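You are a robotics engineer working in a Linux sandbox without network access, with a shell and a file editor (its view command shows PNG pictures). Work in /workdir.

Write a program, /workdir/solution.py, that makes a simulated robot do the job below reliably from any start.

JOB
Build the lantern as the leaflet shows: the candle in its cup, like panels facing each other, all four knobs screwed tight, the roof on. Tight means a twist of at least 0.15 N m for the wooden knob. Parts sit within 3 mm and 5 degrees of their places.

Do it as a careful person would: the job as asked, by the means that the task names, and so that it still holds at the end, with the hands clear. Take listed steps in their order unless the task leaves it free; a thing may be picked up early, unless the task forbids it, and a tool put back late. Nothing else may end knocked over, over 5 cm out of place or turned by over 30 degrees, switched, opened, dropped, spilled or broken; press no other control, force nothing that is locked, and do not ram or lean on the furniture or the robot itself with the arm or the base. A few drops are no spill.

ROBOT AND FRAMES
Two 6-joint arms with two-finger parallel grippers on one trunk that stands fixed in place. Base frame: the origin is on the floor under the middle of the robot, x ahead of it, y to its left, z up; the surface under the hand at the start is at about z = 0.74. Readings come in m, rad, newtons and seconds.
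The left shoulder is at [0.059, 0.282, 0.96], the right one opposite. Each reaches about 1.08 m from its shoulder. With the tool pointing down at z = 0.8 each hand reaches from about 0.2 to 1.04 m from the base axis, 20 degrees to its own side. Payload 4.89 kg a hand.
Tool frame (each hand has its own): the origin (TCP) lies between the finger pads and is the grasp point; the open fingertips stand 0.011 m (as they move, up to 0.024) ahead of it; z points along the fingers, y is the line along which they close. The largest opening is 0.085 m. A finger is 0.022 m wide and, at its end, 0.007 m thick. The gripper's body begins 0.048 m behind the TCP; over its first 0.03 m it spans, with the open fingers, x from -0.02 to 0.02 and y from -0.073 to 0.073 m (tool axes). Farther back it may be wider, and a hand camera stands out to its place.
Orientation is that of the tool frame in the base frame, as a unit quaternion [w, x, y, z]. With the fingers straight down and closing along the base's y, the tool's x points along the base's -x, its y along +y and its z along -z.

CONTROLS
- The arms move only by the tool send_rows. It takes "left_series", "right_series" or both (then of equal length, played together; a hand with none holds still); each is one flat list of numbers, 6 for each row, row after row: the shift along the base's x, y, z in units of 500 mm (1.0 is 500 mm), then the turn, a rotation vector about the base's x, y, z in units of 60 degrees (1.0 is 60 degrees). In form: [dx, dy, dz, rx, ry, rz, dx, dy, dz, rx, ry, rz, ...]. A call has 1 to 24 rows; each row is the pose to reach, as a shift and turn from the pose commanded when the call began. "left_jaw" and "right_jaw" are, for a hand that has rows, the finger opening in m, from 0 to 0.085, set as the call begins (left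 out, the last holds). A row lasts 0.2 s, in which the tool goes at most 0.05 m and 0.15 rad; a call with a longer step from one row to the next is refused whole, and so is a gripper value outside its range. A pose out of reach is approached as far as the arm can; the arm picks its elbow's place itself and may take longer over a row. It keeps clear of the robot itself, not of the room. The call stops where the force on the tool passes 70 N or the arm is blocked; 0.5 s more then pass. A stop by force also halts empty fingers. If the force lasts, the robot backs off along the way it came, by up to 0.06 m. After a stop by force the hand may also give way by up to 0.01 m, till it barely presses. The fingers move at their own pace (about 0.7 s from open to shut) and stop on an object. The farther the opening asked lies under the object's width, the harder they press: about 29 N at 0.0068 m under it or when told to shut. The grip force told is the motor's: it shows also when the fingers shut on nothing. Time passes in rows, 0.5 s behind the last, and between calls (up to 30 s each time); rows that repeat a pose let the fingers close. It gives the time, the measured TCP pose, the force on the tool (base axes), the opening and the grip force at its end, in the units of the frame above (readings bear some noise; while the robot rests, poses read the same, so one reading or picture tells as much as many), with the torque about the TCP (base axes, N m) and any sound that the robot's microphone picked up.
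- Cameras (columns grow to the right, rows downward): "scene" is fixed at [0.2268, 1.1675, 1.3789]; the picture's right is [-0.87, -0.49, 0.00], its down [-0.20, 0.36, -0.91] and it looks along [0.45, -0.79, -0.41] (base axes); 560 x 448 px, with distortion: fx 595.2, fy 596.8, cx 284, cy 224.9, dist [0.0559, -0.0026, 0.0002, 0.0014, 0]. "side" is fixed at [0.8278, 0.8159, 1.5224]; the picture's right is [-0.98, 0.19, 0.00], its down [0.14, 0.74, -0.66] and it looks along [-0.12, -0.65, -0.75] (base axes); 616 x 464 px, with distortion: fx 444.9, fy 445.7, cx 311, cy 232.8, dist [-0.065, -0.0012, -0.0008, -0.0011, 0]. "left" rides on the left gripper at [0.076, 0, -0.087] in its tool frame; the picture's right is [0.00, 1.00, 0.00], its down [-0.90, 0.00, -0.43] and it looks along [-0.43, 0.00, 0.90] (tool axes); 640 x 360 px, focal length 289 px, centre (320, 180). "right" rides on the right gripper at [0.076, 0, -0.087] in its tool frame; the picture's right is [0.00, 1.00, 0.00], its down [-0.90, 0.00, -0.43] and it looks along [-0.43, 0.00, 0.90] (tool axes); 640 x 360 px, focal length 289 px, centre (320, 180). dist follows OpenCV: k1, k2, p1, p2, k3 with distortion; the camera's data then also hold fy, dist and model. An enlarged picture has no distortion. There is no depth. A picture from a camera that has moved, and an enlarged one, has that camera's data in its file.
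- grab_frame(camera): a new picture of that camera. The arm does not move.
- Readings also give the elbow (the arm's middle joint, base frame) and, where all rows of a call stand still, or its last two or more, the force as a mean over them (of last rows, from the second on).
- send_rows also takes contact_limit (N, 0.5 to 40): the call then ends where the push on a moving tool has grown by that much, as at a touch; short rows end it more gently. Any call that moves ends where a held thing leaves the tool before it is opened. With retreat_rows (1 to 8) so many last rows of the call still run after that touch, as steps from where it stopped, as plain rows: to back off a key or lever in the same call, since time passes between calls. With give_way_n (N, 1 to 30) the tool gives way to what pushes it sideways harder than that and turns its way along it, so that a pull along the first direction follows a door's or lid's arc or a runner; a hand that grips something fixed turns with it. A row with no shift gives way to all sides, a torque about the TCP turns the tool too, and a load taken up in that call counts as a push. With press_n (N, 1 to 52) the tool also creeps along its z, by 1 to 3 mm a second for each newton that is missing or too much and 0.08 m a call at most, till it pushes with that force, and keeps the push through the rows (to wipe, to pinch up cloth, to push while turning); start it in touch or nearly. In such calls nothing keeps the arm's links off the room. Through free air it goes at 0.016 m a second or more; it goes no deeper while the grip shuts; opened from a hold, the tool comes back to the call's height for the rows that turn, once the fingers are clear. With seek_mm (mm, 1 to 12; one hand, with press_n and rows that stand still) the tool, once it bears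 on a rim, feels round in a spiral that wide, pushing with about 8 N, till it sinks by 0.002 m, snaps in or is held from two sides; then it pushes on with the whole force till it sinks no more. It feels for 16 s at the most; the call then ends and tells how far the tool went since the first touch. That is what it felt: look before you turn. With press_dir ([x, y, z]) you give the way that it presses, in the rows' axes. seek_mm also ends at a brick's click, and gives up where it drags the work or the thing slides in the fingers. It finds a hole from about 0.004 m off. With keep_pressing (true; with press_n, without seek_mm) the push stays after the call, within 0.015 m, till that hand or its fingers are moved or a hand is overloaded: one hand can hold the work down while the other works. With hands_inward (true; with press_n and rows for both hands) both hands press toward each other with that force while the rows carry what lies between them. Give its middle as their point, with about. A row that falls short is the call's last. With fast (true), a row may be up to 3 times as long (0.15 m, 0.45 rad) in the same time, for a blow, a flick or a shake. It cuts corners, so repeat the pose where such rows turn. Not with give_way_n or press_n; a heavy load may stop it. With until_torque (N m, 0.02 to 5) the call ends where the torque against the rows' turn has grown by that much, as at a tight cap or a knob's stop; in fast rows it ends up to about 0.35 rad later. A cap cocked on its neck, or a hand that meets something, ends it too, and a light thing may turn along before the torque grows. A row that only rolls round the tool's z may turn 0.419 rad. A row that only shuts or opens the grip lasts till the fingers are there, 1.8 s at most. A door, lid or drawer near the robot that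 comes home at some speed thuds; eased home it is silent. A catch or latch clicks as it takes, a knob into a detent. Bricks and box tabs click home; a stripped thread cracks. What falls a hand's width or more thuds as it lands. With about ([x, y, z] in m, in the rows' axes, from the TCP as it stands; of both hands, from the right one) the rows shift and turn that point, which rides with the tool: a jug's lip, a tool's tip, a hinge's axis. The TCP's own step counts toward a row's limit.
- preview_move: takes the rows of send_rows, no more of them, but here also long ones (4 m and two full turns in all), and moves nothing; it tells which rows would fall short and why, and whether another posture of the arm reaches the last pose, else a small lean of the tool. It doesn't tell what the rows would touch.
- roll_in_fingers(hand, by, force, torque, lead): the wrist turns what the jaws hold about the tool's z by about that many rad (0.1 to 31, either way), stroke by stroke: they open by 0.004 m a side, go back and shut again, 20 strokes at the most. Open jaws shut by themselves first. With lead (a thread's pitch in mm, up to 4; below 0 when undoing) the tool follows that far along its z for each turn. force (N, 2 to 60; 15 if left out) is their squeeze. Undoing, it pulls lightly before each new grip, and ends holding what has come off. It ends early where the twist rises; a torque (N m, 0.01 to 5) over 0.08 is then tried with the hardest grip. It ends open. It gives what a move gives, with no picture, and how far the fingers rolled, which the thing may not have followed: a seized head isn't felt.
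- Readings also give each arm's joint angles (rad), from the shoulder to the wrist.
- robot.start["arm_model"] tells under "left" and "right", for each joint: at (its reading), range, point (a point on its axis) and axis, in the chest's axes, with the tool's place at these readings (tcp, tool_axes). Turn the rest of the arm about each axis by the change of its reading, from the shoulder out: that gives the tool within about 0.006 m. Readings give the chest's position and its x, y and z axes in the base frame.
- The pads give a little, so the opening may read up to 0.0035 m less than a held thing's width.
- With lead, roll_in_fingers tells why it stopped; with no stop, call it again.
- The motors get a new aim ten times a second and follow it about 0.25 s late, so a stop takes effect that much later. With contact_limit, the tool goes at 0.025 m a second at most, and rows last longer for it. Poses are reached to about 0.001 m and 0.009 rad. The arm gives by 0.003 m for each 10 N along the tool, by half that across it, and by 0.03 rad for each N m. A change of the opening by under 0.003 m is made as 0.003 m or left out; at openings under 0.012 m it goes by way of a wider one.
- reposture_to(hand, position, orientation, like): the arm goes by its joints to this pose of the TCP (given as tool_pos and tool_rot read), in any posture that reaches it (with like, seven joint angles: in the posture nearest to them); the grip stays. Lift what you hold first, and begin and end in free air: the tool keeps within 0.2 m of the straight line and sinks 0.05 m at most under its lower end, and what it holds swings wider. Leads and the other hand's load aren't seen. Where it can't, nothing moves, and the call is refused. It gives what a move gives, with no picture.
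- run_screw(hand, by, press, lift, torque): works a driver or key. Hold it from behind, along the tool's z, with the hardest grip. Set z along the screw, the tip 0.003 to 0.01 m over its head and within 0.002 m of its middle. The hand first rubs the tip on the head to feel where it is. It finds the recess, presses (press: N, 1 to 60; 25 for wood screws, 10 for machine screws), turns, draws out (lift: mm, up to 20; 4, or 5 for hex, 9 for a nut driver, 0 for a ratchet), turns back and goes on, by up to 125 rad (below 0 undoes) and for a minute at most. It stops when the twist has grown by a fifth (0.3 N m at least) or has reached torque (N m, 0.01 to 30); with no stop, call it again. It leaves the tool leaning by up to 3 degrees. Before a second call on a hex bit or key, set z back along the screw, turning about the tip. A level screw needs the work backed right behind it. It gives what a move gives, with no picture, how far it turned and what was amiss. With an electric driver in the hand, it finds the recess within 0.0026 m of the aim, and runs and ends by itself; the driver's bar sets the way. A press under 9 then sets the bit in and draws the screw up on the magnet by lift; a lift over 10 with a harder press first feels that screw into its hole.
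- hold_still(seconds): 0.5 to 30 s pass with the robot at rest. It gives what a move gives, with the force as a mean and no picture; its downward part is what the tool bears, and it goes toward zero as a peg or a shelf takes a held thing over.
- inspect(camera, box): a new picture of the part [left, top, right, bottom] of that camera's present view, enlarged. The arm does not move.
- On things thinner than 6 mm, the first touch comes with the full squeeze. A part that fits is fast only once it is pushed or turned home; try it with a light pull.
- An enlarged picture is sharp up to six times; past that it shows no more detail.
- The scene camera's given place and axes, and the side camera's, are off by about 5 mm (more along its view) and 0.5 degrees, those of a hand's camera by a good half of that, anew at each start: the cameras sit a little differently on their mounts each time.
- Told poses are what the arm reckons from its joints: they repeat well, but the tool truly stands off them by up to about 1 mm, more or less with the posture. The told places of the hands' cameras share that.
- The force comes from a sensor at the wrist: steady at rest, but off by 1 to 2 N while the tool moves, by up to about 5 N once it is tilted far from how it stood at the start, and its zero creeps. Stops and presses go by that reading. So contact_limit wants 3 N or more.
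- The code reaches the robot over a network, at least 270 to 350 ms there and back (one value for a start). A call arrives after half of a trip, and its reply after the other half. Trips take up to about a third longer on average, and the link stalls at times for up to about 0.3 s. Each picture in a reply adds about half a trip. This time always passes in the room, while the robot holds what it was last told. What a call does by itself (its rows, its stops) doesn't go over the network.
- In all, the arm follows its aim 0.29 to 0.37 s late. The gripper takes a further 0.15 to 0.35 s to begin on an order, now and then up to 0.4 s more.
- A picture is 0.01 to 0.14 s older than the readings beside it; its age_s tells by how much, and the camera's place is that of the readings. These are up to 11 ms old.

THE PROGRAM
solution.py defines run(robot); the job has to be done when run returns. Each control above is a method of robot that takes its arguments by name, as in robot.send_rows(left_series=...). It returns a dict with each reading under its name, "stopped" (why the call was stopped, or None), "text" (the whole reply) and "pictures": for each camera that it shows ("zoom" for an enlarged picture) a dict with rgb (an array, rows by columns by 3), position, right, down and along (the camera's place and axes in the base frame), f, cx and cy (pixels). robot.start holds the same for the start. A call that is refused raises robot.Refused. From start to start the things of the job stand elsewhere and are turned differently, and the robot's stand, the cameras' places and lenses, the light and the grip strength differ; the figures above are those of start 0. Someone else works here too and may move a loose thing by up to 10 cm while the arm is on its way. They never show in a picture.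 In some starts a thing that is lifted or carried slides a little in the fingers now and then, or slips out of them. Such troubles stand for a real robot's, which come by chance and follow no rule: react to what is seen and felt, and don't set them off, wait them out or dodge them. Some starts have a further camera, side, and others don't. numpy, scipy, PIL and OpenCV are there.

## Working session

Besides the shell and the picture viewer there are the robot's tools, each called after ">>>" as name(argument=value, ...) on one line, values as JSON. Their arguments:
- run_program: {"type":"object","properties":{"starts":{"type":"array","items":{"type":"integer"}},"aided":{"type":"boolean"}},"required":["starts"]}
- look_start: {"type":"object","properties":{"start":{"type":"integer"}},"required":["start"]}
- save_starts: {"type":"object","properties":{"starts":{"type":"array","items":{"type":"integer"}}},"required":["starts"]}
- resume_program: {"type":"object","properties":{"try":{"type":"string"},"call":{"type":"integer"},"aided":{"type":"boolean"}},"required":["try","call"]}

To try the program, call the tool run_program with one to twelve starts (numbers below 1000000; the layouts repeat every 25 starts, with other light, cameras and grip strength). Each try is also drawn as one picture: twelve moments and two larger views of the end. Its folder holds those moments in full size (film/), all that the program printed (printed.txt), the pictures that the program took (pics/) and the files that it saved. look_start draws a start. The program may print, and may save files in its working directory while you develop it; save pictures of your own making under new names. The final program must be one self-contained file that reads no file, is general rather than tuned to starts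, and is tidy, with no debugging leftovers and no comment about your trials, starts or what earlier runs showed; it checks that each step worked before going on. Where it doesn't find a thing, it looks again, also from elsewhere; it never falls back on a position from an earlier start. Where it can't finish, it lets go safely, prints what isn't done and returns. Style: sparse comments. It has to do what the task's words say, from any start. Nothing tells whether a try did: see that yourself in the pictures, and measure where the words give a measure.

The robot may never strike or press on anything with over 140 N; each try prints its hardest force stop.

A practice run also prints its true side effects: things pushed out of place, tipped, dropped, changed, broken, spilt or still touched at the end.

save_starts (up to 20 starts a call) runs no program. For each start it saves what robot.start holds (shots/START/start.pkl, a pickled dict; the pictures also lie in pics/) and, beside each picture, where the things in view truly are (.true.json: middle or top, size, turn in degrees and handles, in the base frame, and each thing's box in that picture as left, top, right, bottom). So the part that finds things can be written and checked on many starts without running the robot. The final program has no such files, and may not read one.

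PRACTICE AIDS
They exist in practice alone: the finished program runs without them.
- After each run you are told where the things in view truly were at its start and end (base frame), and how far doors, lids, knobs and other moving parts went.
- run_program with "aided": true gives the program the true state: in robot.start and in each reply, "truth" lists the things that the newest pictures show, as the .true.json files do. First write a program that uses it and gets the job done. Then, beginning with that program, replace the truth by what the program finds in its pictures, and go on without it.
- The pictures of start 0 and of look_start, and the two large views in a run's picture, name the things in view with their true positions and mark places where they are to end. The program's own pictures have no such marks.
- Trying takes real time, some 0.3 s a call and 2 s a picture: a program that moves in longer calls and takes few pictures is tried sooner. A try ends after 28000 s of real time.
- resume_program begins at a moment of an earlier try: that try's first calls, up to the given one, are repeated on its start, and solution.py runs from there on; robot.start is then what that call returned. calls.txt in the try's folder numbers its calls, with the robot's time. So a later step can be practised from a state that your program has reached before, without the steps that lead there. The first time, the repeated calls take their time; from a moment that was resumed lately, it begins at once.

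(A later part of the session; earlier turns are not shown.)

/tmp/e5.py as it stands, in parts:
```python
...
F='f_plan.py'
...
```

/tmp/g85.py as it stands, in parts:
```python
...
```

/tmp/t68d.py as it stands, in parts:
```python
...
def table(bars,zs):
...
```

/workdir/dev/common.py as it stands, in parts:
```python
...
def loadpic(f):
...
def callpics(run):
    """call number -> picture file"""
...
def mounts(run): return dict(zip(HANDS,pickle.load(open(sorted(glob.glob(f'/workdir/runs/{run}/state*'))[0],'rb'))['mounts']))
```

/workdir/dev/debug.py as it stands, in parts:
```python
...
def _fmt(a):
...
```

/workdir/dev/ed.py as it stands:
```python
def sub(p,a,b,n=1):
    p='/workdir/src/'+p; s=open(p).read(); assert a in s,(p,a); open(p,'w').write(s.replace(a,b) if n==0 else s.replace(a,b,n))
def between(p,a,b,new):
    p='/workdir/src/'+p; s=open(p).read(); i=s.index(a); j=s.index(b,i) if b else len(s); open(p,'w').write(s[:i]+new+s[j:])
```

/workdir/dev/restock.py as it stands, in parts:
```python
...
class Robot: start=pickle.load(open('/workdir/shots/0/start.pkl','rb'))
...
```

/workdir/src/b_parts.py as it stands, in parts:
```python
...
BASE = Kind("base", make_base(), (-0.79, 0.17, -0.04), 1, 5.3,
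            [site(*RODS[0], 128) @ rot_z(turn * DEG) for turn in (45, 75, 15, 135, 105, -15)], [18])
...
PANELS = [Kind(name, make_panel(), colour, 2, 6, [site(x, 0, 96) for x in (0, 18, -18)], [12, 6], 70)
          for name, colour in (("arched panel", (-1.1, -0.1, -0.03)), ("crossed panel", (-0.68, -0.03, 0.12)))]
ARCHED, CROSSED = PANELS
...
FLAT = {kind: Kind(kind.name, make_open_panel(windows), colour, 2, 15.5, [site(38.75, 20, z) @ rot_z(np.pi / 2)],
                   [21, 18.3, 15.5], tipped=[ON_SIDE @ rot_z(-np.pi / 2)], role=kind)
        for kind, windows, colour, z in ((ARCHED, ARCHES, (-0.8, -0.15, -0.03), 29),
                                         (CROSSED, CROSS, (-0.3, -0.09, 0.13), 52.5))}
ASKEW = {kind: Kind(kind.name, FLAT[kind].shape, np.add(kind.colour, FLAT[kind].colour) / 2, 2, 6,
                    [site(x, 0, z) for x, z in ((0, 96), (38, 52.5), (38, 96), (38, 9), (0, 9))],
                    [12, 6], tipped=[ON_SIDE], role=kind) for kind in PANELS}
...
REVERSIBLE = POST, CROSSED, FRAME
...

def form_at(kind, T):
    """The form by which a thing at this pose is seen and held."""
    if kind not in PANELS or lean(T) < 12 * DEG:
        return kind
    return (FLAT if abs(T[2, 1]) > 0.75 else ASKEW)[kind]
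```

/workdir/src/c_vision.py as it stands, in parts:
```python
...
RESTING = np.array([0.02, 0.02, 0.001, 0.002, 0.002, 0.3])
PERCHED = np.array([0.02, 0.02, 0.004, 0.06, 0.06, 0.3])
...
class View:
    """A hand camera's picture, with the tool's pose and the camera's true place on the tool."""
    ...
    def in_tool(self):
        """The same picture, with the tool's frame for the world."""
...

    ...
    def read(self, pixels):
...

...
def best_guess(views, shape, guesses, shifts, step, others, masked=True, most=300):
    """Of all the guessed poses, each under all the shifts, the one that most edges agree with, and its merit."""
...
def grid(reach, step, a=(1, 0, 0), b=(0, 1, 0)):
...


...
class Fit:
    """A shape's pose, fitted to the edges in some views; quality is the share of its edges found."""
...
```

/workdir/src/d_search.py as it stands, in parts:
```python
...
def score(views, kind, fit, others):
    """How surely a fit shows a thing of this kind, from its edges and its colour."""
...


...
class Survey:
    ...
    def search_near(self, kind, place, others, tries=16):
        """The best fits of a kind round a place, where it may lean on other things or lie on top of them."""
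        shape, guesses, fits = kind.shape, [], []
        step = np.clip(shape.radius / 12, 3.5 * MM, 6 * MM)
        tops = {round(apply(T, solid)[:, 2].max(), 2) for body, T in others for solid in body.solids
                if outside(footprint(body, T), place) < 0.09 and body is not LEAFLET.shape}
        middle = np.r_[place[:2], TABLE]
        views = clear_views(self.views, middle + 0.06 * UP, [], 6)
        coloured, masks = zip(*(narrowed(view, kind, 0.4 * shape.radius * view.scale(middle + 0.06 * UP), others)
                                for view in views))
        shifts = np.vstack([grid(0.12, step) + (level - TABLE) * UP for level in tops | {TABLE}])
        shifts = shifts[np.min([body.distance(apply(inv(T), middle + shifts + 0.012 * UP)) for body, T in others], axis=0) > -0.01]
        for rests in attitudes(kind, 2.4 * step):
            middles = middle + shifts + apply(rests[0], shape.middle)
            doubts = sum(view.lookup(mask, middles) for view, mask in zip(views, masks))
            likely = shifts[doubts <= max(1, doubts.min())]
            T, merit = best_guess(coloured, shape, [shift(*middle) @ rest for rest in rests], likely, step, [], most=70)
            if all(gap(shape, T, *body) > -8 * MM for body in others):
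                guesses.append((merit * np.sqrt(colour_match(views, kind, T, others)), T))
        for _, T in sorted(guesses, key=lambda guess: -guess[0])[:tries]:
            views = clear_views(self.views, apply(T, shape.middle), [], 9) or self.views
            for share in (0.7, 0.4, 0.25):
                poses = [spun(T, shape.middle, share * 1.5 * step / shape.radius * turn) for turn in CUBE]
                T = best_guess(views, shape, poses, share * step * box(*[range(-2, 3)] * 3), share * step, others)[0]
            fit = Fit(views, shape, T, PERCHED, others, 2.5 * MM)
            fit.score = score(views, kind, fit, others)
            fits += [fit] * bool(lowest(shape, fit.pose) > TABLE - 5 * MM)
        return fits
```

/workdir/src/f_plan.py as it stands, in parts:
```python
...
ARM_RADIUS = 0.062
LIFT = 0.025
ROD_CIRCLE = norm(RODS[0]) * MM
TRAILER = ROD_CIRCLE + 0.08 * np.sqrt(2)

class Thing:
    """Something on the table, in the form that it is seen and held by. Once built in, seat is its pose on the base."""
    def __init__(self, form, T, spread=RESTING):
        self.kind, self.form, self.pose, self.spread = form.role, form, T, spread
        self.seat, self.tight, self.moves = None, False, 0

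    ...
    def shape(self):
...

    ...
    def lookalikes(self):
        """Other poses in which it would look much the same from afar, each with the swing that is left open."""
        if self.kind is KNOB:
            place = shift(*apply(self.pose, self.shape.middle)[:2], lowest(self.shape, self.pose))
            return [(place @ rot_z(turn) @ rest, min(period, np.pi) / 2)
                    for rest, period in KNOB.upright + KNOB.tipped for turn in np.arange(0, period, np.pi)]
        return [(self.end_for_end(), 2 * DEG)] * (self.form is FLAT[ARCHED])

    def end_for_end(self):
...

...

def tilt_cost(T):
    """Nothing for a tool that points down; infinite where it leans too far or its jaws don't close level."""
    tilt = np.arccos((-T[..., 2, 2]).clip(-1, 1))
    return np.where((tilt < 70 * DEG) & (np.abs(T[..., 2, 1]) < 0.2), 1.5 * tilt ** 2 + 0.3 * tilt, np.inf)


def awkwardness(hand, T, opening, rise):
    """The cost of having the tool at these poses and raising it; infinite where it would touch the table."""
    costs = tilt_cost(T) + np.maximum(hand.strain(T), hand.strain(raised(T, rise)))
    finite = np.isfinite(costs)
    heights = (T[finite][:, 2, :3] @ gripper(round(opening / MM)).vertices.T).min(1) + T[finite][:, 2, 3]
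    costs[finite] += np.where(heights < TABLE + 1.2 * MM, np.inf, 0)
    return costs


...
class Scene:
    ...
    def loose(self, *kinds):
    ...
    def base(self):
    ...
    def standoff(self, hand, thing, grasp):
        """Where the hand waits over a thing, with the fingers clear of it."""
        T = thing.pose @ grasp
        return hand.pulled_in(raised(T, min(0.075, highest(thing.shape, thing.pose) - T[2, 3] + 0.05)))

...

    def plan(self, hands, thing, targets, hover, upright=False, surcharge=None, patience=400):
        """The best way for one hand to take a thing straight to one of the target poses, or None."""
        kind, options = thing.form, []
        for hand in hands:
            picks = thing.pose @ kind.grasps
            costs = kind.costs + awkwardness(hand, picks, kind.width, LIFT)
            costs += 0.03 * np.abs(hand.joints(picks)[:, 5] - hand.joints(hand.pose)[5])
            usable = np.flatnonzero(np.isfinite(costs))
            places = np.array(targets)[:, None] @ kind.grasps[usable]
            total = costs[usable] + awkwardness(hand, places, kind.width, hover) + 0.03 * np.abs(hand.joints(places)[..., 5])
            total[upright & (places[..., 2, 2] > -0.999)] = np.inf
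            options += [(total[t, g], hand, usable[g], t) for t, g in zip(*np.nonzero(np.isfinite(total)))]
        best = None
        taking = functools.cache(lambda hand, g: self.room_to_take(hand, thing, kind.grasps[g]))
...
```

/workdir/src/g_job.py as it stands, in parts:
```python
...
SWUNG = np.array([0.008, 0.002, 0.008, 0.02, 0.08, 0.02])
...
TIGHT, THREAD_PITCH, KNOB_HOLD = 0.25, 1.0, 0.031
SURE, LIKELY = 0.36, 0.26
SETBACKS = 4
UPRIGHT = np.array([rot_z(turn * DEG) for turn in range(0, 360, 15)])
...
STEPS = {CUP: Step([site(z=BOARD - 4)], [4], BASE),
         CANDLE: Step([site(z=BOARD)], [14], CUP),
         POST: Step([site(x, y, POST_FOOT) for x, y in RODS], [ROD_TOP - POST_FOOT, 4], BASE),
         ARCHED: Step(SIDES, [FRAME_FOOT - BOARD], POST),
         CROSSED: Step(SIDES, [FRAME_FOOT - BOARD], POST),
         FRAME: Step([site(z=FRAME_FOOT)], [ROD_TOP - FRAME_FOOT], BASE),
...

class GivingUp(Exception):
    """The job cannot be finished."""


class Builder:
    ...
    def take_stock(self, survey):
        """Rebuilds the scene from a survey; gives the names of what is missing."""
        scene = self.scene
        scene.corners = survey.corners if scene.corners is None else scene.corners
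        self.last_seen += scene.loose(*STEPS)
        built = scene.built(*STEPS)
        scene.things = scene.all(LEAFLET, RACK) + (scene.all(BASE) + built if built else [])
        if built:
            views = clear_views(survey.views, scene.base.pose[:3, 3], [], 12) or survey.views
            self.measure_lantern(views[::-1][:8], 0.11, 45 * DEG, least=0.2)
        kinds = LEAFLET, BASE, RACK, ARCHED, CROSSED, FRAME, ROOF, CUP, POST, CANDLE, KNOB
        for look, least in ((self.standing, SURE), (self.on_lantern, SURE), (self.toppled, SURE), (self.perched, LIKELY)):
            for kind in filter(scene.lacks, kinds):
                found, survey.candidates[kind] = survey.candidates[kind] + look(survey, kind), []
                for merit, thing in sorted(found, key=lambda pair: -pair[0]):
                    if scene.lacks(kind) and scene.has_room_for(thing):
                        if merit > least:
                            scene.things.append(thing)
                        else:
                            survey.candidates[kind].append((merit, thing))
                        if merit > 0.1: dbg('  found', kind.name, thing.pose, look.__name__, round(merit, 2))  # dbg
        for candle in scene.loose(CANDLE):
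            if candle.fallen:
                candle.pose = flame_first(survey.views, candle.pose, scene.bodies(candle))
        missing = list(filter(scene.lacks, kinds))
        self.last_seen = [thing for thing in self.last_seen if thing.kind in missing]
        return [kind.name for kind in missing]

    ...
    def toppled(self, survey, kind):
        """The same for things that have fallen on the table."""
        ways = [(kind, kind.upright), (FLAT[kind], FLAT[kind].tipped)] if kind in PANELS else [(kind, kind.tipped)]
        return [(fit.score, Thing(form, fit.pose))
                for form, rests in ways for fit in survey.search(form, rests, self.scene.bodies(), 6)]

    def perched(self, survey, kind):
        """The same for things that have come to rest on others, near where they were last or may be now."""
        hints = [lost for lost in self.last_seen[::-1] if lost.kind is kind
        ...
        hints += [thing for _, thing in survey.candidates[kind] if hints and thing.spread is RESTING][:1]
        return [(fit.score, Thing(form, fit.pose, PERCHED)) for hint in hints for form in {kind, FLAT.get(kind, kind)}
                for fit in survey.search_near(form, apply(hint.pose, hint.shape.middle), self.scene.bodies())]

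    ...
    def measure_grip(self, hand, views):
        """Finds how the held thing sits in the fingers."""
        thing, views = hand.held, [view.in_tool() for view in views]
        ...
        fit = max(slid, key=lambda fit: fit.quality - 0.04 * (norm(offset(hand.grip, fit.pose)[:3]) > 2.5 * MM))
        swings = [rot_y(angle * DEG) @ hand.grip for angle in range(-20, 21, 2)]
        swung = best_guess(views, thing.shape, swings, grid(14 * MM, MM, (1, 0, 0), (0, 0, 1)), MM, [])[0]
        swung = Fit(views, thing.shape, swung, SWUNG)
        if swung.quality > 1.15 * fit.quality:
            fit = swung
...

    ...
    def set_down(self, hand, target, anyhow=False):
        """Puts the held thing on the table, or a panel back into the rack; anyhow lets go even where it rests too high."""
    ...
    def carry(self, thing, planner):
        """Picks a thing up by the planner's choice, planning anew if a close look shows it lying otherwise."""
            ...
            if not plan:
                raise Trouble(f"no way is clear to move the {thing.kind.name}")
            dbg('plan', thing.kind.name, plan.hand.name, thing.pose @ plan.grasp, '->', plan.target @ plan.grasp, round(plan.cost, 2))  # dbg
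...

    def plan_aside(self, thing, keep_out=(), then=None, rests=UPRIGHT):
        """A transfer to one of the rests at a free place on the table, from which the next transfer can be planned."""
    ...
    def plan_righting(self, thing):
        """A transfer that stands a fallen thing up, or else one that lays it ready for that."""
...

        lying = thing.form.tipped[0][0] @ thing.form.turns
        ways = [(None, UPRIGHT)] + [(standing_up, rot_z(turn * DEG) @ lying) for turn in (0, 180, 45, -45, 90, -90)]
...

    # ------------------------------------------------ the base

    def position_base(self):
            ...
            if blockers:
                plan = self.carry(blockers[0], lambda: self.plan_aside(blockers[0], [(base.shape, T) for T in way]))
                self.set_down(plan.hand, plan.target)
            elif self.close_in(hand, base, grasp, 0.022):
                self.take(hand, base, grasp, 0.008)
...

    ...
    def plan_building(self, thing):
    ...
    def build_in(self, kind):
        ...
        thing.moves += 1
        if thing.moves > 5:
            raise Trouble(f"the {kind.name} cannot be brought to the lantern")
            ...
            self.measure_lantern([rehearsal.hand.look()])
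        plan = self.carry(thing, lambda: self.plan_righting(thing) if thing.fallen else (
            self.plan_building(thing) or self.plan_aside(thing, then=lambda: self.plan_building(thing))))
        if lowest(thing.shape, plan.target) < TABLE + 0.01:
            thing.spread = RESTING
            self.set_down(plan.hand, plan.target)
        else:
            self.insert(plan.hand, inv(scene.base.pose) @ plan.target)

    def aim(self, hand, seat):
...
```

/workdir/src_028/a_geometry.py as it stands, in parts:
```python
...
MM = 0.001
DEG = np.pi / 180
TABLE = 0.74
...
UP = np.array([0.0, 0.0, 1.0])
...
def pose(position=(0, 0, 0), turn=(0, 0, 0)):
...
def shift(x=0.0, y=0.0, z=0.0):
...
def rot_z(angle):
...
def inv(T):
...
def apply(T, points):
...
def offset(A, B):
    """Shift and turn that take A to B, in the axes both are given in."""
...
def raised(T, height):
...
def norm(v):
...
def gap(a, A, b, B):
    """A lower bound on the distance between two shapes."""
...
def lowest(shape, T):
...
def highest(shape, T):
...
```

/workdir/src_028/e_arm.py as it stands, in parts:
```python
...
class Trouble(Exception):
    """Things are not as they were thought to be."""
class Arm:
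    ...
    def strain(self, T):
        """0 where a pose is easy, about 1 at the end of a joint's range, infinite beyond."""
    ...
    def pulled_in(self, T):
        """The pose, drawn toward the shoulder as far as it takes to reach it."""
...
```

```bash
cd /workdir && timeout 500 python3 /tmp/g85.py; cat dev/restock.py | head -70
```

```text
442 0.72 rel tilt -52.5 <-0.76 0.34 1.08|-0.40 -0.96 -0.10> 0.8 68
442 0.72 rel tilt -52.5 <-0.76 0.34 1.08|-0.40 -0.96 -0.10> 0.8 68
442 0.71 rel tilt -52.5 <-0.76 0.34 -1.62|-0.41 -0.96 -0.10> 0.8 68
442 0.71 rel tilt -52.5 <-0.76 0.34 -1.62|-0.41 -0.96 -0.10> 0.8 68
500 0.76 rel tilt -52.5 <1.31 0.20 2.05|-0.44 3.05 -0.03> 0.7 84
500 0.76 rel tilt -52.5 <1.31 0.20 2.05|-0.44 3.05 -0.03> 0.7 84
500 0.76 rel tilt -52.5 <1.30 0.20 -3.44|-0.43 3.04 -0.02> 0.7 84
500 0.76 rel tilt -52.5 <1.30 0.20 -3.44|-0.43 3.04 -0.02> 0.7 84
560 0.65 rel tilt -52.5 <0.69 0.96 -0.77|-0.83 0.18 1.24> 0.7 82
560 0.65 rel tilt -52.5 <0.69 0.96 -0.77|-0.83 0.18 1.24> 0.7 82
560 0.65 rel tilt -52.5 <0.69 0.96 -3.47|-0.83 0.17 1.23> 0.7 82
560 0.65 rel tilt -52.5 <0.69 0.96 -3.47|-0.83 0.17 1.23> 0.7 82
"""restock.py RUN STATE_N END_CALL [kind x y z] : offline take_stock on a later survey"""
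exec(open('/workdir/dev/common.py').read()); exec(open('/workdir/dev/debug.py').read()); _D['draw']=False
class Robot: start=pickle.load(open('/workdir/shots/0/start.pkl','rb'))
def setup(run,stn,end,lost=None):
    P=callpics(run); b=Builder(Robot())
    dbg_restore(b,pickle.load(open(f'/workdir/runs/{run}/state{stn:04d}.pkl','rb')))
    M={h.name:h.mount for h in b.hands}
    ns=[n for n in sorted(P) if n<=end and 'zoom' not in P[n]][-18:]
    V=[View(loadpic(P[n]),M[P[n].split('_')[-1][:-4]],0.085) for n in ns]
    if lost:
        t=[t for t in b.scene.things if t.kind.name.startswith(lost[0]) and t.seat is None][0]; t.pose=shift(*(float(x)*MM for x in lost[1:4]))
    return b,Survey(V)
if __name__=='__main__':
    a=sys.argv; b,sv=setup(a[1],int(a[2]),int(a[3]),a[4:] or None); t0=time.process_time()
    def dbg(*a):
        if a[0]!='  slot': print(*map(_fmt,a),'%.0fs'%(time.process_time()-t0))
    print(b.take_stock(sv),'%.0fs'%(time.process_time()-t0),resource.getrusage(resource.RUSAGE_SELF).ru_maxrss//1024)
    ims=[draw(v,[(t.shape,t.pose) for t in b.scene.loose(*STEPS)]) for v in sv.views]
    sheet(ims,'/workdir/m1.png',4,0.6)
```

View /workdir/m1.png

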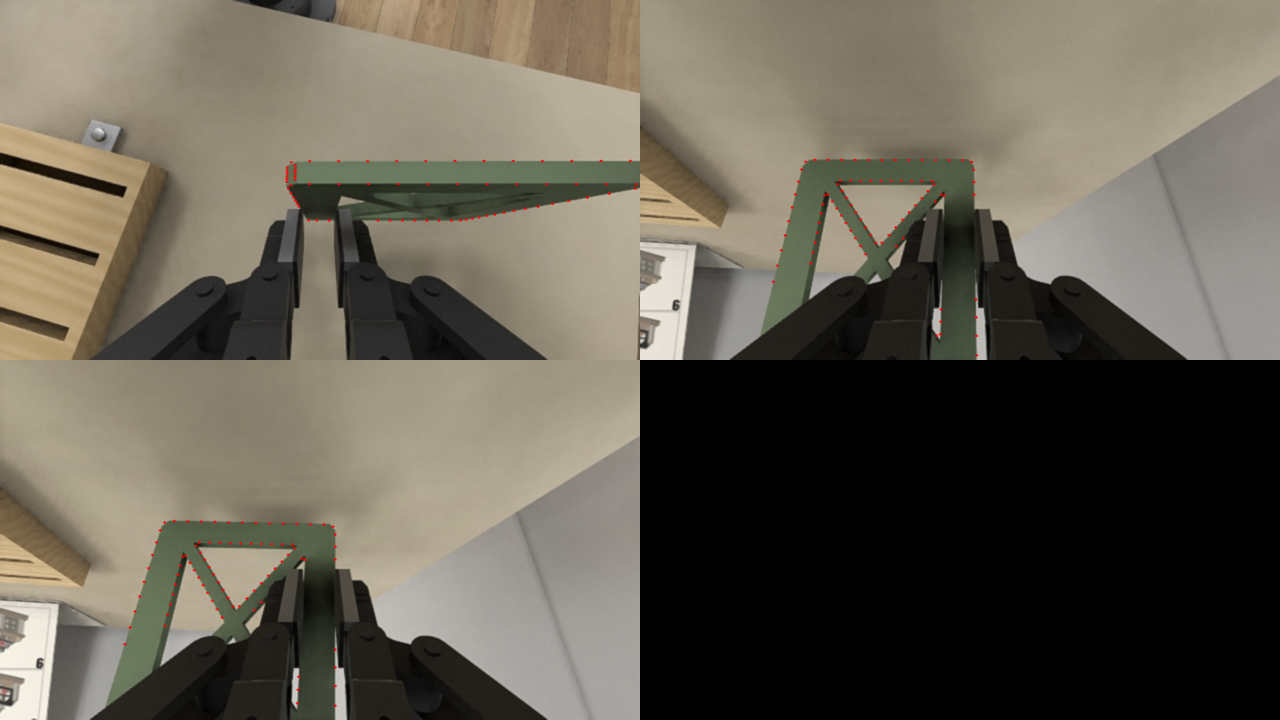

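```bash
cd /workdir && cat dev/common.py | head -40; cat > /tmp/g85b.py <<'E'
exec(open('/workdir/dev/restock.py').read().split("if __name__")[0])
run='030_start85'; P=callpics(run); M=mounts(run); F=FLAT[CROSSED]; ims=[]
def dbg(*a): print(*map(_fmt,a))
b=Builder(Robot()); h=b.hands[0]
for n in (442,500,560):
    v=View(loadpic(P[n]),M['left'],0.0152); vt=v.in_tool()
    res=[]
    for g in F.grasps:
        G=inv(g)
        if -G[2,3]>0.2: continue
        _,m=best_guess([vt],F.shape,[G],grid(1*MM,MM,(1,0,0),(0,0,1)),MM,[])
        res.append((m,G,_))
    res.sort(key=lambda r:-r[0])
    G=res[0][1]; truth=Fit([vt],F.shape,res[0][2],SWUNG).pose
    for tw in ([0,0,0,0,0,0],[.002,0,0,0,0,0],[0,0,.003,0,0,0],[0,0,0,0,.1,0],[0,0,0,0,-.15,0],[-.002,0,-.002,0,.05,0]):
        h.held=Thing(F,np.eye(4)); h.grip=pose(tw[:3],tw[3:])@truth
        b.measure_grip(h,[v]); print('   ',n,'error',_fmt(offset(truth,h.grip)))
E
timeout 500 python3 /tmp/g85b.py
```

```text
import glob,json,pickle,time,sys
def dbg(*a): pass
dbg_draw=dbg_save=dbg
for _f in sorted(glob.glob('/workdir/src/*.py')): exec(compile(open(_f).read(),_f,'exec'))
np.set_printoptions(precision=2,suppress=True,linewidth=170)
def loadpic(f):
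    c=json.load(open(f.replace('.png','.json'))); c['rgb']=cv2.imread(f)[:,:,::-1].copy(); return c
def at(x,y,yaw,z=0.74): return pose((x,y,z),(0,0,yaw*DEG))
def draw(v,items,im=None):
    im=(v.image // 256).astype(np.uint8) if im is None else im
    for sh,T in items:
        P,_=visible_outline(v,sh,T,[])
        for p in v.project(apply(T,P)): cv2.circle(im,tuple(np.round(p*16).astype(int)),10,(255,0,0),-1,cv2.LINE_AA,4)
    return im
def sheet(ims,out,cols=3,scale=1):
    ims=[cv2.resize(i,(640,360)) if i.shape[:2]!=(360,640) else i for i in ims]
    while len(ims)%cols: ims.append(ims[0]*0)
    W=np.vstack([np.hstack(ims[i:i+cols]) for i in range(0,len(ims),cols)])[:,:,::-1]
    cv2.imwrite(out,cv2.resize(W,None,fx=scale,fy=scale,interpolation=cv2.INTER_AREA))
def callpics(run):
    """call number -> picture file"""
    calls=[l.split() for l in open(f'/workdir/runs/{run}/calls.txt') if l[0].isdigit()]
    ns=[int(c[0]) for c in calls if c[-1] in('grab_frame','inspect')]
    fs=sorted((f for f in glob.glob(f'/workdir/runs/{run}/pics/*.png') if not f.split('/')[-1].startswith('000')),key=lambda f:int(f.split('/')[-1].split('_')[0]))
    assert len(ns)==len(fs),(len(ns),len(fs))
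    return dict(zip(ns,fs))
def mounts(run): return dict(zip(HANDS,pickle.load(open(sorted(glob.glob(f'/workdir/runs/{run}/state*'))[0],'rb'))['mounts']))
  grip crossed panel <0.03 0.17 0.02|-0.09 0.02 -0.07> q 0.79 0.79 n 69
    442 error <0.03 0.17 0.02|-0.09 0.02 -0.07>
  grip crossed panel <-1.97 0.21 -0.02|-0.10 -0.00 -0.10> q 0.80 0.79 n 66
    442 error <0.03 0.21 -0.02|-0.10 -0.00 -0.10>
  grip crossed panel <-0.05 0.14 -2.93|-0.08 -0.01 -0.06> q 0.80 0.79 n 69
    442 error <-0.05 0.14 0.07|-0.08 -0.01 -0.06>
  grip crossed panel <-5.97 0.19 -1.32|-0.11 -5.74 -0.07> q 0.80 0.80 n 69
    442 error <-0.06 0.19 0.07|-0.11 -0.02 -0.07>
  grip crossed panel <8.52 0.21 3.24|-0.11 8.61 -0.09> q 0.80 0.80 n 69
    442 error <-0.01 0.21 0.07|-0.12 0.01 -0.08>
  grip crossed panel <1.69 -0.26 5.97|0.07 -0.45 -0.14> q 0.54 0.55 n 70
    442 error <2.62 -0.26 4.74|0.08 2.41 -0.14>
  grip crossed panel <0.07 0.02 -0.09|-0.07 0.04 -0.07> q 0.70 0.70 n 84
    500 error <0.07 0.02 -0.09|-0.07 0.04 -0.07>
  grip crossed panel <-1.91 0.03 -0.14|-0.10 0.06 -0.10> q 0.70 0.70 n 84
    500 error <0.09 0.03 -0.14|-0.10 0.06 -0.10>
  grip crossed panel <0.07 0.02 -3.10|-0.08 0.05 -0.07> q 0.70 0.70 n 84
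    500 error <0.07 0.02 -0.10|-0.08 0.05 -0.07>
  grip crossed panel <-5.65 0.05 1.81|-0.14 -5.48 -0.09> q 0.70 0.70 n 84
    500 error <0.18 0.05 -0.22|-0.13 0.25 -0.09>
  grip crossed panel <9.31 0.06 -2.22|-0.15 8.96 -0.12> q 0.70 0.70 n 84
    500 error <0.25 0.06 -0.29|-0.15 0.37 -0.11>
  grip crossed panel <0.28 -0.14 1.14|-0.10 -0.16 -0.20> q 0.66 0.70 n 83
    500 error <1.22 -0.14 -1.80|-0.10 2.70 -0.21>
  grip crossed panel <-0.00 0.09 -0.03|-0.01 0.01 0.14> q 0.71 0.71 n 82
    560 error <-0.00 0.09 -0.03|-0.01 0.01 0.14>
  grip crossed panel <-1.97 0.10 -0.06|-0.03 0.03 0.11> q 0.71 0.71 n 82
    560 error <0.03 0.10 -0.06|-0.03 0.03 0.11>
  grip crossed panel <-0.01 0.09 -3.01|-0.00 0.01 0.14> q 0.71 0.71 n 82
    560 error <-0.01 0.09 -0.01|-0.00 0.01 0.14>
  grip crossed panel <-5.55 0.10 1.92|-0.01 -5.70 0.13> q 0.71 0.71 n 82
    560 error <0.01 0.10 -0.04|-0.02 0.03 0.13>
  grip crossed panel <8.68 0.10 -1.96|-0.04 8.71 0.12> q 0.71 0.71 n 82
    560 error <0.06 0.10 -0.08|-0.03 0.12 0.13>
  grip crossed panel <0.41 -0.17 1.00|-0.04 -0.21 -0.12> q 0.65 0.71 n 81
    560 error <1.21 -0.17 -1.91|-0.04 2.66 -0.12>
```

```bash
cd /workdir && python3 - <<'E'
exec(open('dev/ed.py').read())
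sub('g_job.py','''for angle in range(-20, 21, 2)]
        swung''','''for angle in range(-20, 21)]
        swung''')
sub('g_job.py','if swung.quality > 1.15 * fit.quality:','if swung.quality > (1.15 if thing.form is thing.kind else 1.02) * fit.quality:')
E
sed -i 's/for tw in (.*):/for tw in np.random.default_rng(0).normal(size=(10,6))*[.0015,0,.0015,0,.08,0]:/' /tmp/g85b.py; time timeout 500 python3 /tmp/g85b.py | grep error
```

```text
    442 error <-0.07 0.20 0.09|-0.11 -0.02 -0.07>
    442 error <-0.02 0.20 0.06|-0.11 0.00 -0.08>
    442 error <-0.03 0.21 0.07|-0.11 -0.00 -0.08>
    442 error <-0.07 0.19 0.08|-0.11 -0.02 -0.07>
    442 error <-0.03 0.20 0.07|-0.11 -0.00 -0.08>
    442 error <0.17 0.14 -0.06|-0.07 0.08 -0.05>
    442 error <0.01 0.21 0.04|-0.11 0.02 -0.08>
    442 error <-0.07 0.20 0.10|-0.11 -0.02 -0.08>
    442 error <0.00 0.11 0.01|-0.06 0.00 -0.04>
    442 error <-0.01 0.21 0.06|-0.12 0.01 -0.08>
    500 error <0.18 0.05 -0.22|-0.13 0.23 -0.10>
    500 error <0.21 0.06 -0.24|-0.14 0.28 -0.10>
    500 error <0.17 0.05 -0.22|-0.13 0.22 -0.10>
    500 error <0.24 0.06 -0.28|-0.15 0.35 -0.11>
    500 error <0.20 0.06 -0.24|-0.14 0.27 -0.10>
    500 error <0.44 0.01 -0.50|-0.08 0.88 -0.08>
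    500 error <0.25 0.06 -0.29|-0.15 0.36 -0.11>
    500 error <0.26 0.06 -0.30|-0.16 0.38 -0.11>
    500 error <0.09 0.04 -0.13|-0.09 0.05 -0.07>
    500 error <0.26 0.06 -0.30|-0.16 0.38 -0.11>
    560 error <0.01 0.10 -0.04|-0.02 0.02 0.13>
    560 error <0.03 0.10 -0.06|-0.02 0.05 0.13>
    560 error <0.00 0.09 -0.03|-0.01 0.02 0.13>
    560 error <0.03 0.08 -0.05|-0.01 0.09 0.13>
    560 error <0.02 0.10 -0.05|-0.02 0.04 0.13>
    560 error <0.04 0.10 -0.07|-0.02 0.09 0.13>
    560 error <0.05 0.10 -0.07|-0.03 0.10 0.13>
    560 error <0.04 0.10 -0.07|-0.03 0.09 0.13>
    560 error <0.02 0.11 -0.07|-0.03 -0.00 0.12>
    560 error <-0.02 0.09 -0.01|-0.01 -0.03 0.13>
real	0m15.184s
user	0m15.033s
sys	0m0.171s
```

```bash
cd /workdir && grep -H -E "found .*(toppled|perched)" runs/0{24,25,26,27,28,29,30}_start*/log.txt | awk '$NF>0.3' | sed 's/runs.//; s/.log.txt//' | awk '{k=$1" "$3; if(k!=p) print; p=k}' | cut -c1-120; grep -h -E "found .*standing" runs/029_start*/log.txt | awk '{print $3,$NF}' | sort | awk '{a[$1]=a[$1]" "$2} END{for(k in a) print k, substr(a[k],1,150)}'
```

```text
025_start10:#148   found candle (746.8 -341.0 762.3|149.8 t90.0) toppled 0.7
025_start13:#42   found crossed panel (803.0 214.1 745.5|90.0 t0.1) toppled 0.35
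025_start13:#145   found candle (758.5 -196.5 761.8|-119.7 t90.0) toppled 0.64
025_start2:#148   found candle (726.7 -24.9 760.2|29.7 t90.0) toppled 0.53
025_start2:#148   found knob (779.2 -255.1 752.8|171.9 t90.0) toppled 0.43
025_start2:#231   found candle (726.7 -25.1 760.2|-150.4 t90.0) toppled 0.65
025_start2:#284   found candle (675.0 -54.2 761.0|-150.9 t90.0) toppled 0.6
025_start3:#141   found candle (707.2 -421.7 761.0|150.2 t90.0) toppled 0.7
025_start3:#141   found knob (797.5 -179.5 753.1|109.4 t90.0) toppled 0.47
025_start3:#215   found candle (706.8 -424.3 762.0|150.1 t90.0) toppled 0.67
025_start3:#215   found knob (797.5 -179.7 751.8|75.6 t90.0) toppled 0.45
025_start3:#290   found candle (706.2 -425.0 761.6|150.7 t90.0) toppled 0.7
025_start3:#290   found knob (797.1 -179.4 753.2|-134.3 t90.0) toppled 0.51
025_start7:#149   found candle (687.3 -484.8 762.4|-120.0 t90.0) toppled 0.69
026_start13:#145   found candle (815.2 -145.7 762.3|30.0 t90.0) toppled 0.73
026_start2:#145   found candle (656.8 -65.0 759.6|30.3 t90.0) toppled 0.59
026_start2:#145   found knob (721.9 -209.5 752.4|-25.6 t90.0) toppled 0.47
026_start21:#134   found candle (712.0 -293.7 760.7|-150.2 t90.0) toppled 0.61
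026_start3:#133   found candle (712.4 -423.2 761.4|150.2 t90.0) toppled 0.68
026_start3:#228   found knob (836.8 -89.0 751.5|173.7 t90.0) toppled 0.51
026_start5:#148   found candle (770.5 -291.3 762.7|-29.8 t90.0) toppled 0.71
027_start52:#388   found top frame (729.2 74.0 888.7|3.2 t12.0) perched 0.34
027_start52:#551   found roof (688.5 53.5 883.8|14.2 t0.2) perched 0.66
027_start53:#246   found arched panel (775.0 70.9 766.3|139.4 t0.3) perched 0.47
027_start53:#391   found crossed panel (1015.7 342.3 742.9|-30.1 t90.0) toppled 0.54
027_start54:#470   found crossed panel (874.0 325.4 758.1|93.1 t0.5) perched 0.31
027_start58:#324   found top frame (711.8 -73.4 892.3|53.4 t0.0) perched 0.63
027_start58:#414   found knob (787.8 -65.6 886.9|7.2 t0.7) perched 0.41
027_start59:#183   found post (704.7 102.1 767.3|52.0 t0.5) perched 0.65
027_start59:#449   found knob (998.8 -306.4 753.4|54.6 t90.0) toppled 0.42
027_start60:#209   found arched panel (696.0 126.8 741.3|29.5 t0.0) toppled 0.51
027_start60:#520   found roof (698.3 -45.3 882.1|-2.6 t6.4) perched 0.5
027_start63:#137   found candle (689.4 -111.5 761.5|111.5 t90.0) toppled 0.6
027_start63:#480   found knob (632.5 46.2 895.9|-169.4 t75.5) perched 0.33
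027_start63:#520   found knob (645.4 41.3 899.4|22.4 t90.8) perched 0.33
027_start63:#562   found knob (634.6 43.3 896.5|176.4 t80.2) perched 0.36
027_start64:#414   found top frame (769.1 -197.6 742.7|0.5 t0.0) toppled 0.34
027_start64:#452   found top frame (769.8 -197.2 757.4|0.8 t11.9) perched 0.62
027_start64:#490   found top frame (769.2 -197.5 741.8|0.6 t0.0) toppled 0.34
027_start65:#332   found crossed panel (871.1 36.4 750.5|-119.3 t78.3) perched 0.48
027_start65:#586   found roof (725.3 -19.8 884.4|-3.3 t0.5) perched 0.52
028_start13:#42   found crossed panel (803.1 214.3 744.9|90.0 t0.1) toppled 0.36
028_start13:#150   found candle (774.2 -226.5 762.3|-119.7 t90.0) toppled 0.66
028_start2:#151   found candle (727.1 -24.8 759.8|-150.1 t90.0) toppled 0.56
028_start2:#151   found knob (777.0 -255.4 752.4|174.8 t90.0) toppled 0.44
028_start21:#150   found candle (655.5 -347.7 760.4|-120.3 t90.0) toppled 0.62
028_start3:#151   found candle (711.0 -396.5 761.4|29.9 t90.0) toppled 0.69
029_start66:#42   found knob (913.1 -119.3 738.6|36.5 t0.0) toppled 0.35
029_start68:#310   found crossed panel (715.2 247.6 744.7|-5.5 t90.0) toppled 0.31
029_start68:#310   found knob (703.1 247.2 740.7|1.9 t2.2) perched 0.43
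029_start68:#355   found crossed panel (700.0 148.1 742.6|175.9 t74.8) perched 0.43
029_start68:#355   found knob (696.1 251.7 740.4|-4.4 t4.2) perched 0.34
029_start68:#398   found crossed panel (695.9 149.5 744.2|177.7 t90.0) toppled 0.31
029_start68:#398   found knob (691.9 255.1 739.7|-3.2 t3.5) perched 0.46
029_start72:#42   found cup (1064.1 -244.0 740.5|-0.0 t0.0) toppled 0.34
029_start73:#159   found post (639.5 194.6 752.1|26.3 t90.0) toppled 0.5
029_start73:#197   found post (639.5 194.6 751.8|-5.8 t90.0) toppled 0.49
029_start73:#235   found post (716.6 115.8 751.5|60.7 t90.0) toppled 0.55
030_start77:#130   found candle (717.0 -61.4 739.7|-6.1 t0.9) perched 0.61
030_start79:#174   found candle (917.5 83.3 761.0|-122.3 t90.0) toppled 0.6
030_start79:#174   found knob (902.9 -235.6 740.9|12.8 t0.0) toppled 0.34
030_start79:#212   found candle (916.5 83.7 761.6|57.9 t90.0) toppled 0.47
030_start79:#212   found knob (909.1 -90.7 741.0|19.7 t0.0) toppled 0.36
030_start80:#42   found arched panel (845.6 166.0 744.9|90.2 t0.1) toppled 0.34
030_start81:#111   found cup (666.1 -100.3 767.1|-2.3 t0.6) perched 0.59
030_start81:#276   found arched panel (713.4 8.1 766.0|117.1 t0.4) perched 0.49
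030_start82:#361   found top frame (694.6 -75.3 891.2|-3.3 t0.3) perched 0.51
030_start83:#42   found arched panel (760.4 114.4 745.9|90.6 t0.1) toppled 0.34
030_start83:#193   found post (666.9 73.5 752.4|4.4 t90.0) toppled 0.61
030_start83:#341   found crossed panel (875.8 -37.7 727.8|132.8 t1.5) perched 0.32
030_start83:#579   found crossed panel (874.1 -31.8 728.6|137.1 t1.5) perched 0.31
030_start83:#774   found crossed panel (877.7 -35.2 737.5|137.3 t1.1) perched 0.33
030_start84:#142   found post (1031.0 -10.9 742.2|-12.3 t85.1) perched 0.35
030_start84:#328   found post (1063.6 106.4 754.2|-170.2 t100.1) perched 0.31
030_start85:#274   found post (888.2 342.5 749.4|129.0 t90.0) toppled 0.64
030_start85:#431   found crossed panel (740.0 60.1 746.7|-164.1 t77.8) perched 0.55
030_start85:#489   found crossed panel (646.8 397.5 743.6|104.5 t90.0) toppled 0.54
030_start85:#549   found crossed panel (671.9 402.5 743.2|85.0 t90.0) toppled 0.58
base  0.46 0.46 0.47 0.48 0.48 0.49 0.49 0.49 0.5 0.52 0.57
leaflet  0.42 0.54 0.54 0.57 0.57 0.57 0.58 0.6 0.62 0.64
candle  0.48 0.49 0.5 0.51 0.55 0.57 0.58 0.59 0.62 0.62 0.67 0.69
arched  0.38 0.42 0.43 0.44 0.45 0.45 0.46 0.46 0.46 0.47 0.47 0.47 0.48 0.49 0.49 0.51 0.52 0.53 0.53 0.53 0.54 0.54 0.55 0.57 0.59 0.6 0.6 0.62 0.63 0.65
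knob  0.34 0.35 0.38 0.39 0.4 0.4 0.41 0.41 0.41 0.41 0.42 0.42 0.43 0.43 0.44 0.44 0.44 0.44 0.45 0.45 0.45 0.45 0.46 0.46 0.46 0.47 0.48 0.48 0.48 0.49 0
cup  0.15 0.17 0.33 0.34 0.41 0.44 0.45 0.54 0.55 0.57 0.58 0.61 0.61 0.63
top  0.47 0.54 0.55 0.55 0.56 0.57 0.57 0.57 0.58 0.58 0.59 0.6 0.6 0.63 0.64 0.68 0.68 0.72
roof  0.38 0.38 0.42 0.43 0.43 0.46 0.48 0.48 0.5 0.5 0.51 0.52 0.52 0.52 0.53 0.53 0.53 0.54 0.54 0.56 0.58
rack  0.46 0.46 0.48 0.48 0.49 0.5 0.51 0.55 0.59 0.6
post  0.1 0.11 0.12 0.13 0.13 0.13 0.13 0.13 0.13 0.14 0.14 0.15 0.15 0.15 0.18 0.2 0.46 0.47 0.47 0.47 0.48 0.49 0.49 0.5 0.51 0.51 0.51 0.51 0.51 0.51 0.
crossed  0.38 0.4 0.4 0.41 0.41 0.44 0.44 0.45 0.45 0.46 0.47 0.48 0.48 0.48 0.49 0.49 0.49 0.5 0.5 0.51 0.51 0.51 0.51 0.52 0.53 0.54 0.54 0.57 0.57 0.6 0.62
```

```bash
cd /workdir && python3 - <<'E'
exec(open('dev/ed.py').read())
between('b_parts.py','''

def form_at''',None,'')
sub('d_search.py','''            fit.score = score(views, kind, fit, others)
            fits += [fit]''','''            propped = any(gap(shape, fit.pose, *body) < 6 * MM for body in others)
            fit.score = score(views, kind, fit, others) * (1 if propped else 0.8)
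            fits += [fit]''')
# things
sub('f_plan.py','''        self.kind, self.form, self.pose, self.spread = form.role, form, T, spread
        self.seat''','''        self.kind, self.pose, self.spread = form.role, T, spread
        self.form = form if self.fallen else self.kind
        self.seat''')
sub('f_plan.py','''2 * DEG)] * (self.form is FLAT[ARCHED])''','''2 * DEG)] * (self.kind is ARCHED and self.fallen)''')
between('f_plan.py','def tilt_cost','    finite = np','''def tilt_cost(T, slant=LEVEL):
    """Nothing for a tool that points down; infinite where it leans too far or its jaws close too far off the level."""
    tilt = np.arccos((-T[..., 2, 2]).clip(-1, 1))
    return np.where((tilt < 70 * DEG) & (np.abs(T[..., 2, 1]) < np.sin(slant)), 1.5 * tilt ** 2 + 0.3 * tilt, np.inf)


def awkwardness(hand, T, opening, rise, slant=LEVEL):
    """The cost of having the tool at these poses and raising it; infinite where it would touch the table."""
    costs = tilt_cost(T, slant) + np.maximum(hand.strain(T), hand.strain(raised(T, rise)))
''')
sub('f_plan.py','''LIFT = 0.025
''','''LIFT = 0.025
LEVEL = 11.5 * DEG
''')
sub('f_plan.py','''        return hand.pulled_in(raised(T, min(0.075, highest(thing.shape, thing.pose) - T[2, 3] + 0.05)))''',
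'''        out = UP - T[2, 1] * T[:3, 1]
        rise = min(0.075, highest(thing.shape, thing.pose) - T[2, 3] + 0.05)
        return hand.pulled_in(shift(*rise * out / norm(out)) @ T)''')
sub('f_plan.py','''awkwardness(hand, picks, kind.width, LIFT)''','''awkwardness(hand, picks, kind.width, LIFT, LEVEL if thing.spread is RESTING else 50 * DEG)''')
sub('f_plan.py',', upright=False, surcharge=None, patience=400',', upright=False, patience=400')
# job
sub('g_job.py','SURE, LIKELY = 0.36, 0.26\nSETBACKS = 4','CERTAIN, SURE, LIKELY = 0.45, 0.36, 0.26\nSETBACKS = 6')
sub('g_job.py','(self.toppled, SURE)','(self.toppled, CERTAIN)')
sub('g_job.py','''        ways = [(kind, kind.upright), (FLAT[kind], FLAT[kind].tipped)] if kind in PANELS else [(kind, kind.tipped)]
''','''        ways = [(form, form.tipped) for form in fallen_forms(kind)] + [(kind, kind.upright)] * (kind in PANELS)
''')
sub('g_job.py','''        return [(fit.score, Thing(form, fit.pose, PERCHED)) for hint in hints for form in {kind, FLAT.get(kind, kind)}
''','''        form = fallen_forms(kind)[-1]
        return [(fit.score, Thing(form, fit.pose, PERCHED)) for hint in hints
''')
open('src/b_parts.py','a').write('''

def fallen_forms(kind):
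    return [FLAT[kind], ASKEW[kind]] if kind in PANELS else [kind]
''')
between('g_job.py','''        lying = thing.form.tipped''','''    # ------------------------------------------------ the base''','''        poses = [thing.pose] + [thing.end_for_end()] * (thing.kind in REVERSIBLE)
        for turn, thing.form, thing.pose in itertools.product((None, 0, 180, 45, -45, 90, -90), fallen_forms(thing.kind), poses):
            if turn is None:
                plan = self.plan_aside(thing)
            else:
                plan = self.plan_aside(thing, (), standing_up, rot_z(turn * DEG) @ thing.form.tipped[0][0] @ thing.form.turns)
            if plan:
                return plan
        return None

    def make_room(self, thing):
        """Moves aside the nearest part that may be in the fingers' way; tells whether there was one."""
        keep_out = [(BASE.shape, shift(*apply(thing.pose, thing.shape.middle)[:2], TABLE))]
        gaps = {other: gap(thing.shape, thing.pose, other.shape, other.pose) for other in self.scene.loose(*STEPS)
                if other is not thing and other.kind not in PANELS}
        for other in sorted((other for other in gaps if gaps[other] < 0.07), key=gaps.get):
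            with contextlib.suppress(Blocked):
                self.move_aside(other, keep_out)
                return True
        return False

    def move_aside(self, thing, keep_out):
        plan = self.carry(thing, lambda: self.plan_aside(thing, keep_out))
        self.set_down(plan.hand, plan.target)

''')
sub('g_job.py','''                plan = self.carry(blockers[0], lambda: self.plan_aside(blockers[0], [(base.shape, T) for T in way]))
                self.set_down(plan.hand, plan.target)
''','''                self.move_aside(blockers[0], [(base.shape, T) for T in way])
''')
sub('g_job.py','''raise Trouble(f"no way is clear to move''','''raise Blocked(f"no way is clear to move''')
sub('g_job.py','''class GivingUp(Exception):''','''class Blocked(Trouble):
    """No way is found to take a thing."""


class GivingUp(Exception):''')
between('g_job.py','''        plan = self.carry(thing, lambda: self.plan_righting''','''        if lowest(thing.shape, plan.target)''','''        try:
            plan = self.carry(thing, lambda: self.plan_righting(thing) if thing.fallen else (
                self.plan_building(thing) or self.plan_aside(thing, then=lambda: self.plan_building(thing))))
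        except Blocked:
            if self.make_room(thing):
                return
            raise
''')
sub('g_job.py','if thing.moves > 5:','if thing.moves > 6:')
E
tail -12 src/b_parts.py; cat dev/mock.py; cat dev/mockfall.py
```

```text
            [site(z=12) @ rot_x(turn * DEG) for turn in (0, 90, 22, -22, 68, -68, 45, -45)] + [site(z=12) @ rot_z(22 * DEG)],
            [8.5, 5, 2], tipped=[ON_SIDE, rot_y(np.pi)])
ROOF = Kind("roof", make_roof(), (-0.2, -0.17, -0.03), 1, 22,
            [site(z=54) @ rot_z(turn * DEG) for turn in (0, 15, -15, 30, -30, 45)], [11, 7, 4])
REVERSIBLE = POST, CROSSED, FRAME
STUB = make_stub()
SLOTS = [site(x, 0, 6) @ rot_z(np.pi / 2) for x in (-63, -21, 21, 63)]
FULL_RACK = Kind("rack", joined([(RACK.shape, np.eye(4))] + [(ARCHED.shape, slot) for slot in SLOTS], 180), None)


def fallen_forms(kind):
    return [FLAT[kind], ASKEW[kind]] if kind in PANELS else [kind]
"""kinematic mock: plans the whole job on the saved layouts"""
exec(open('/workdir/dev/common.py').read()); exec(open('/workdir/dev/debug.py').read()); _D['draw']=False
NAMES={'lantern base':BASE,'top frame':FRAME,'lantern roof':ROOF,'candle cup':CUP,'corner post':POST,'flameless candle':CANDLE,'wooden knob':KNOB,'arched panel':ARCHED,'crossed panel':CROSSED}
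class Robot:
    Refused=KeyError
    def __init__(s,st): s.start=st
def follow(self,poses,jaw=None,**o):
    for T in poses:
        d=offset(self.pose,T); assert norm(d[:3])<0.05 and norm(d[3:])<0.15,d
        assert self.joints(T)[2]>2*DEG,('reach',_fmt(T))
        self.pose=T; _D['rows']=_D.get('rows',0)+1
    if jaw is not None: self.opening=max(jaw,_D['w'] if jaw==0 else 0)
    return True
Hand.follow=follow; Hand.look=Hand.close_up=lambda s,*a:None
Builder.measure=lambda s,v,t,*a,**k:(_D.update(w=t.kind.width),0)[1]
Builder.measure_grip=Builder.measure_lantern=lambda *a,**k:None
Builder.aim=lambda s,h,seat:s.scene.base.pose@seat
Builder.check_seat=lambda s,h,t,seat:(setattr(t,'seat',seat),s.scene.put(s.scene.base,s.scene.base.pose))
Builder.survey=lambda s:None
def screw(s,h,target):
    t,h.held=h.held,None; t.tight=True; h.move(line(h.pose,raised(h.pose,0.03)))
Builder.screw=screw
def layout(s):
    th={}
    for f in sorted(glob.glob(f'/workdir/shots/{s}/pics/*.true.json')):
        for t in json.load(open(f))['things']: th[(t['name'],tuple(t['centre']))]=t
    b=Builder(Robot(pickle.load(open(f'/workdir/shots/{s}/start.pkl','rb'))))
    for t in th.values(): b.scene.things.append(Thing(NAMES[t['name']],at(*t['centre'][:2],t['yaw'],t['foot_top_z'][0])))
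    P=np.array([t.pose[:3,3] for t in b.scene.all(ARCHED,CROSSED)]); x,y=P[:,0].min()+0.063,P[0,1]
    b.scene.things+=[Thing(RACK,at(x,y,0)),Thing(LEAFLET,at(x+0.31,y-0.2,0))]
    b.scene.corners=np.array([x-0.228,y-0.815]),np.array([x+0.47,y+0.385])
    return b
if __name__=='__main__':
    verbose='-v' in sys.argv
    for s in [int(a) for a in sys.argv[1:] if a!='-v']:
        b=layout(s); KNOB.count=len(b.scene.all(KNOB)); log=[]; _D['rows']=0
        def dbg(*a):
            if a[0] in ('plan','base'):
                log.append(a)
                if verbose: print(*map(_fmt,a),round(time.time()-t0))
        t0=time.time(); res='ok'
        try: b.build()
        except (Trouble,AssertionError) as e:
            res='FAIL '+str(e)
            if verbose: traceback.print_exc()
        pl=[a for a in log if a[0]=='plan']; bs=[a for a in log if a[0]=='base']; B=b.scene.base.pose
        print(s,res,'cpu',round(time.time()-t0),'rows',_D['rows'],'base',_fmt(B),'str %.1f'%b.scene.stretch(b.hands,np.array([[*B[:2,3],heading(B)]]))[0],'pulls',sum(not b[-1] for b in bs),'blk',[b[-1][0] for b in bs if b[-1]],'staged',[a[1] for a in pl if a[5][2,3]<0.865 and a[1] not in('cup','candle','post') or a[5][2,3]<0.775],'maxcost',max([a[-1] for a in pl]+[0]),flush=True)
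"""mockfall.py layouts... : at each kind's turn, try random fallen poses of it and see whether it gets built in"""
exec(open('/workdir/dev/mock.py').read().split("if __name__")[0])
Builder.measure=lambda s,v,t,*a,**k:(_D.update(w=t.form.width),0)[1]
verbose='-v' in sys.argv
log=[]
def dbg(*a):
    if a[0]=='plan':
        log.append(a)
        if verbose: print('    ',*map(_fmt,a))
N=int(os.environ.get('N',2)); ONLY=os.environ.get('ONLY')
for s in [int(a) for a in sys.argv[1:] if a!='-v']:
    b=layout(s); KNOB.count=len(b.scene.all(KNOB)); dice=np.random.default_rng(s)
    b.position_base()
    for kind in STEPS:
        form=FLAT.get(kind,kind)
        for r,(rest,_) in enumerate(form.tipped):
            if ONLY and not kind.name.startswith(ONLY): continue
            for k in range(N):
                saved=[(t,t.pose,t.seat,t.form,t.moves,t.spread) for t in b.scene.things]; hs=[(h.pose,h.opening) for h in b.hands]
                t=b.scene.loose(kind)[0]; a=t.pose[:3,3]; c=b.scene.base.pose[:3,3]
                for _ in range(1000):
                    p=a+(c-a)*dice.random()+dice.normal(size=3)*0.06; T=shift(p[0],p[1],TABLE)@rot_z(dice.random()*6.28)@rest
                    if all(gap(form.shape,T,*o)>0 for o in b.scene.bodies(t)) and b.scene.room_at(p,[])>0.02: break
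                t.pose,t.form=T,form; room=min(gap(form.shape,T,*o) for o in b.scene.bodies(t))
                n=len(b.scene.built(kind)); t0=time.time(); log.clear(); res='ok'
                keep=b.scene.loose
                b.scene.loose=lambda *k,t=t:[t]
                try:
                    while len(b.scene.built(kind))==n: b.build_in(kind)
                except (Trouble,AssertionError) as e: res='FAIL '+str(e)
                del b.scene.loose
                print(s,kind.name,r,_fmt(T),'dir %.0f'%(np.arctan2(T[1,2],T[0,2])/DEG),'room %.0f'%(room*1000),'reach %.2f'%min(norm(T[:2,3]-h.shoulder[:2]) for h in b.hands),res,'moves',len(log),'cpu %.0f'%(time.time()-t0),flush=True)
                for t,*v in saved: t.pose,t.seat,t.form,t.moves,t.spread=v
                for h,(p,o) in zip(b.hands,hs): h.pose,h.opening,h.held=p,o,None
        while len(b.scene.built(kind))<kind.count: b.build_in(kind)
```

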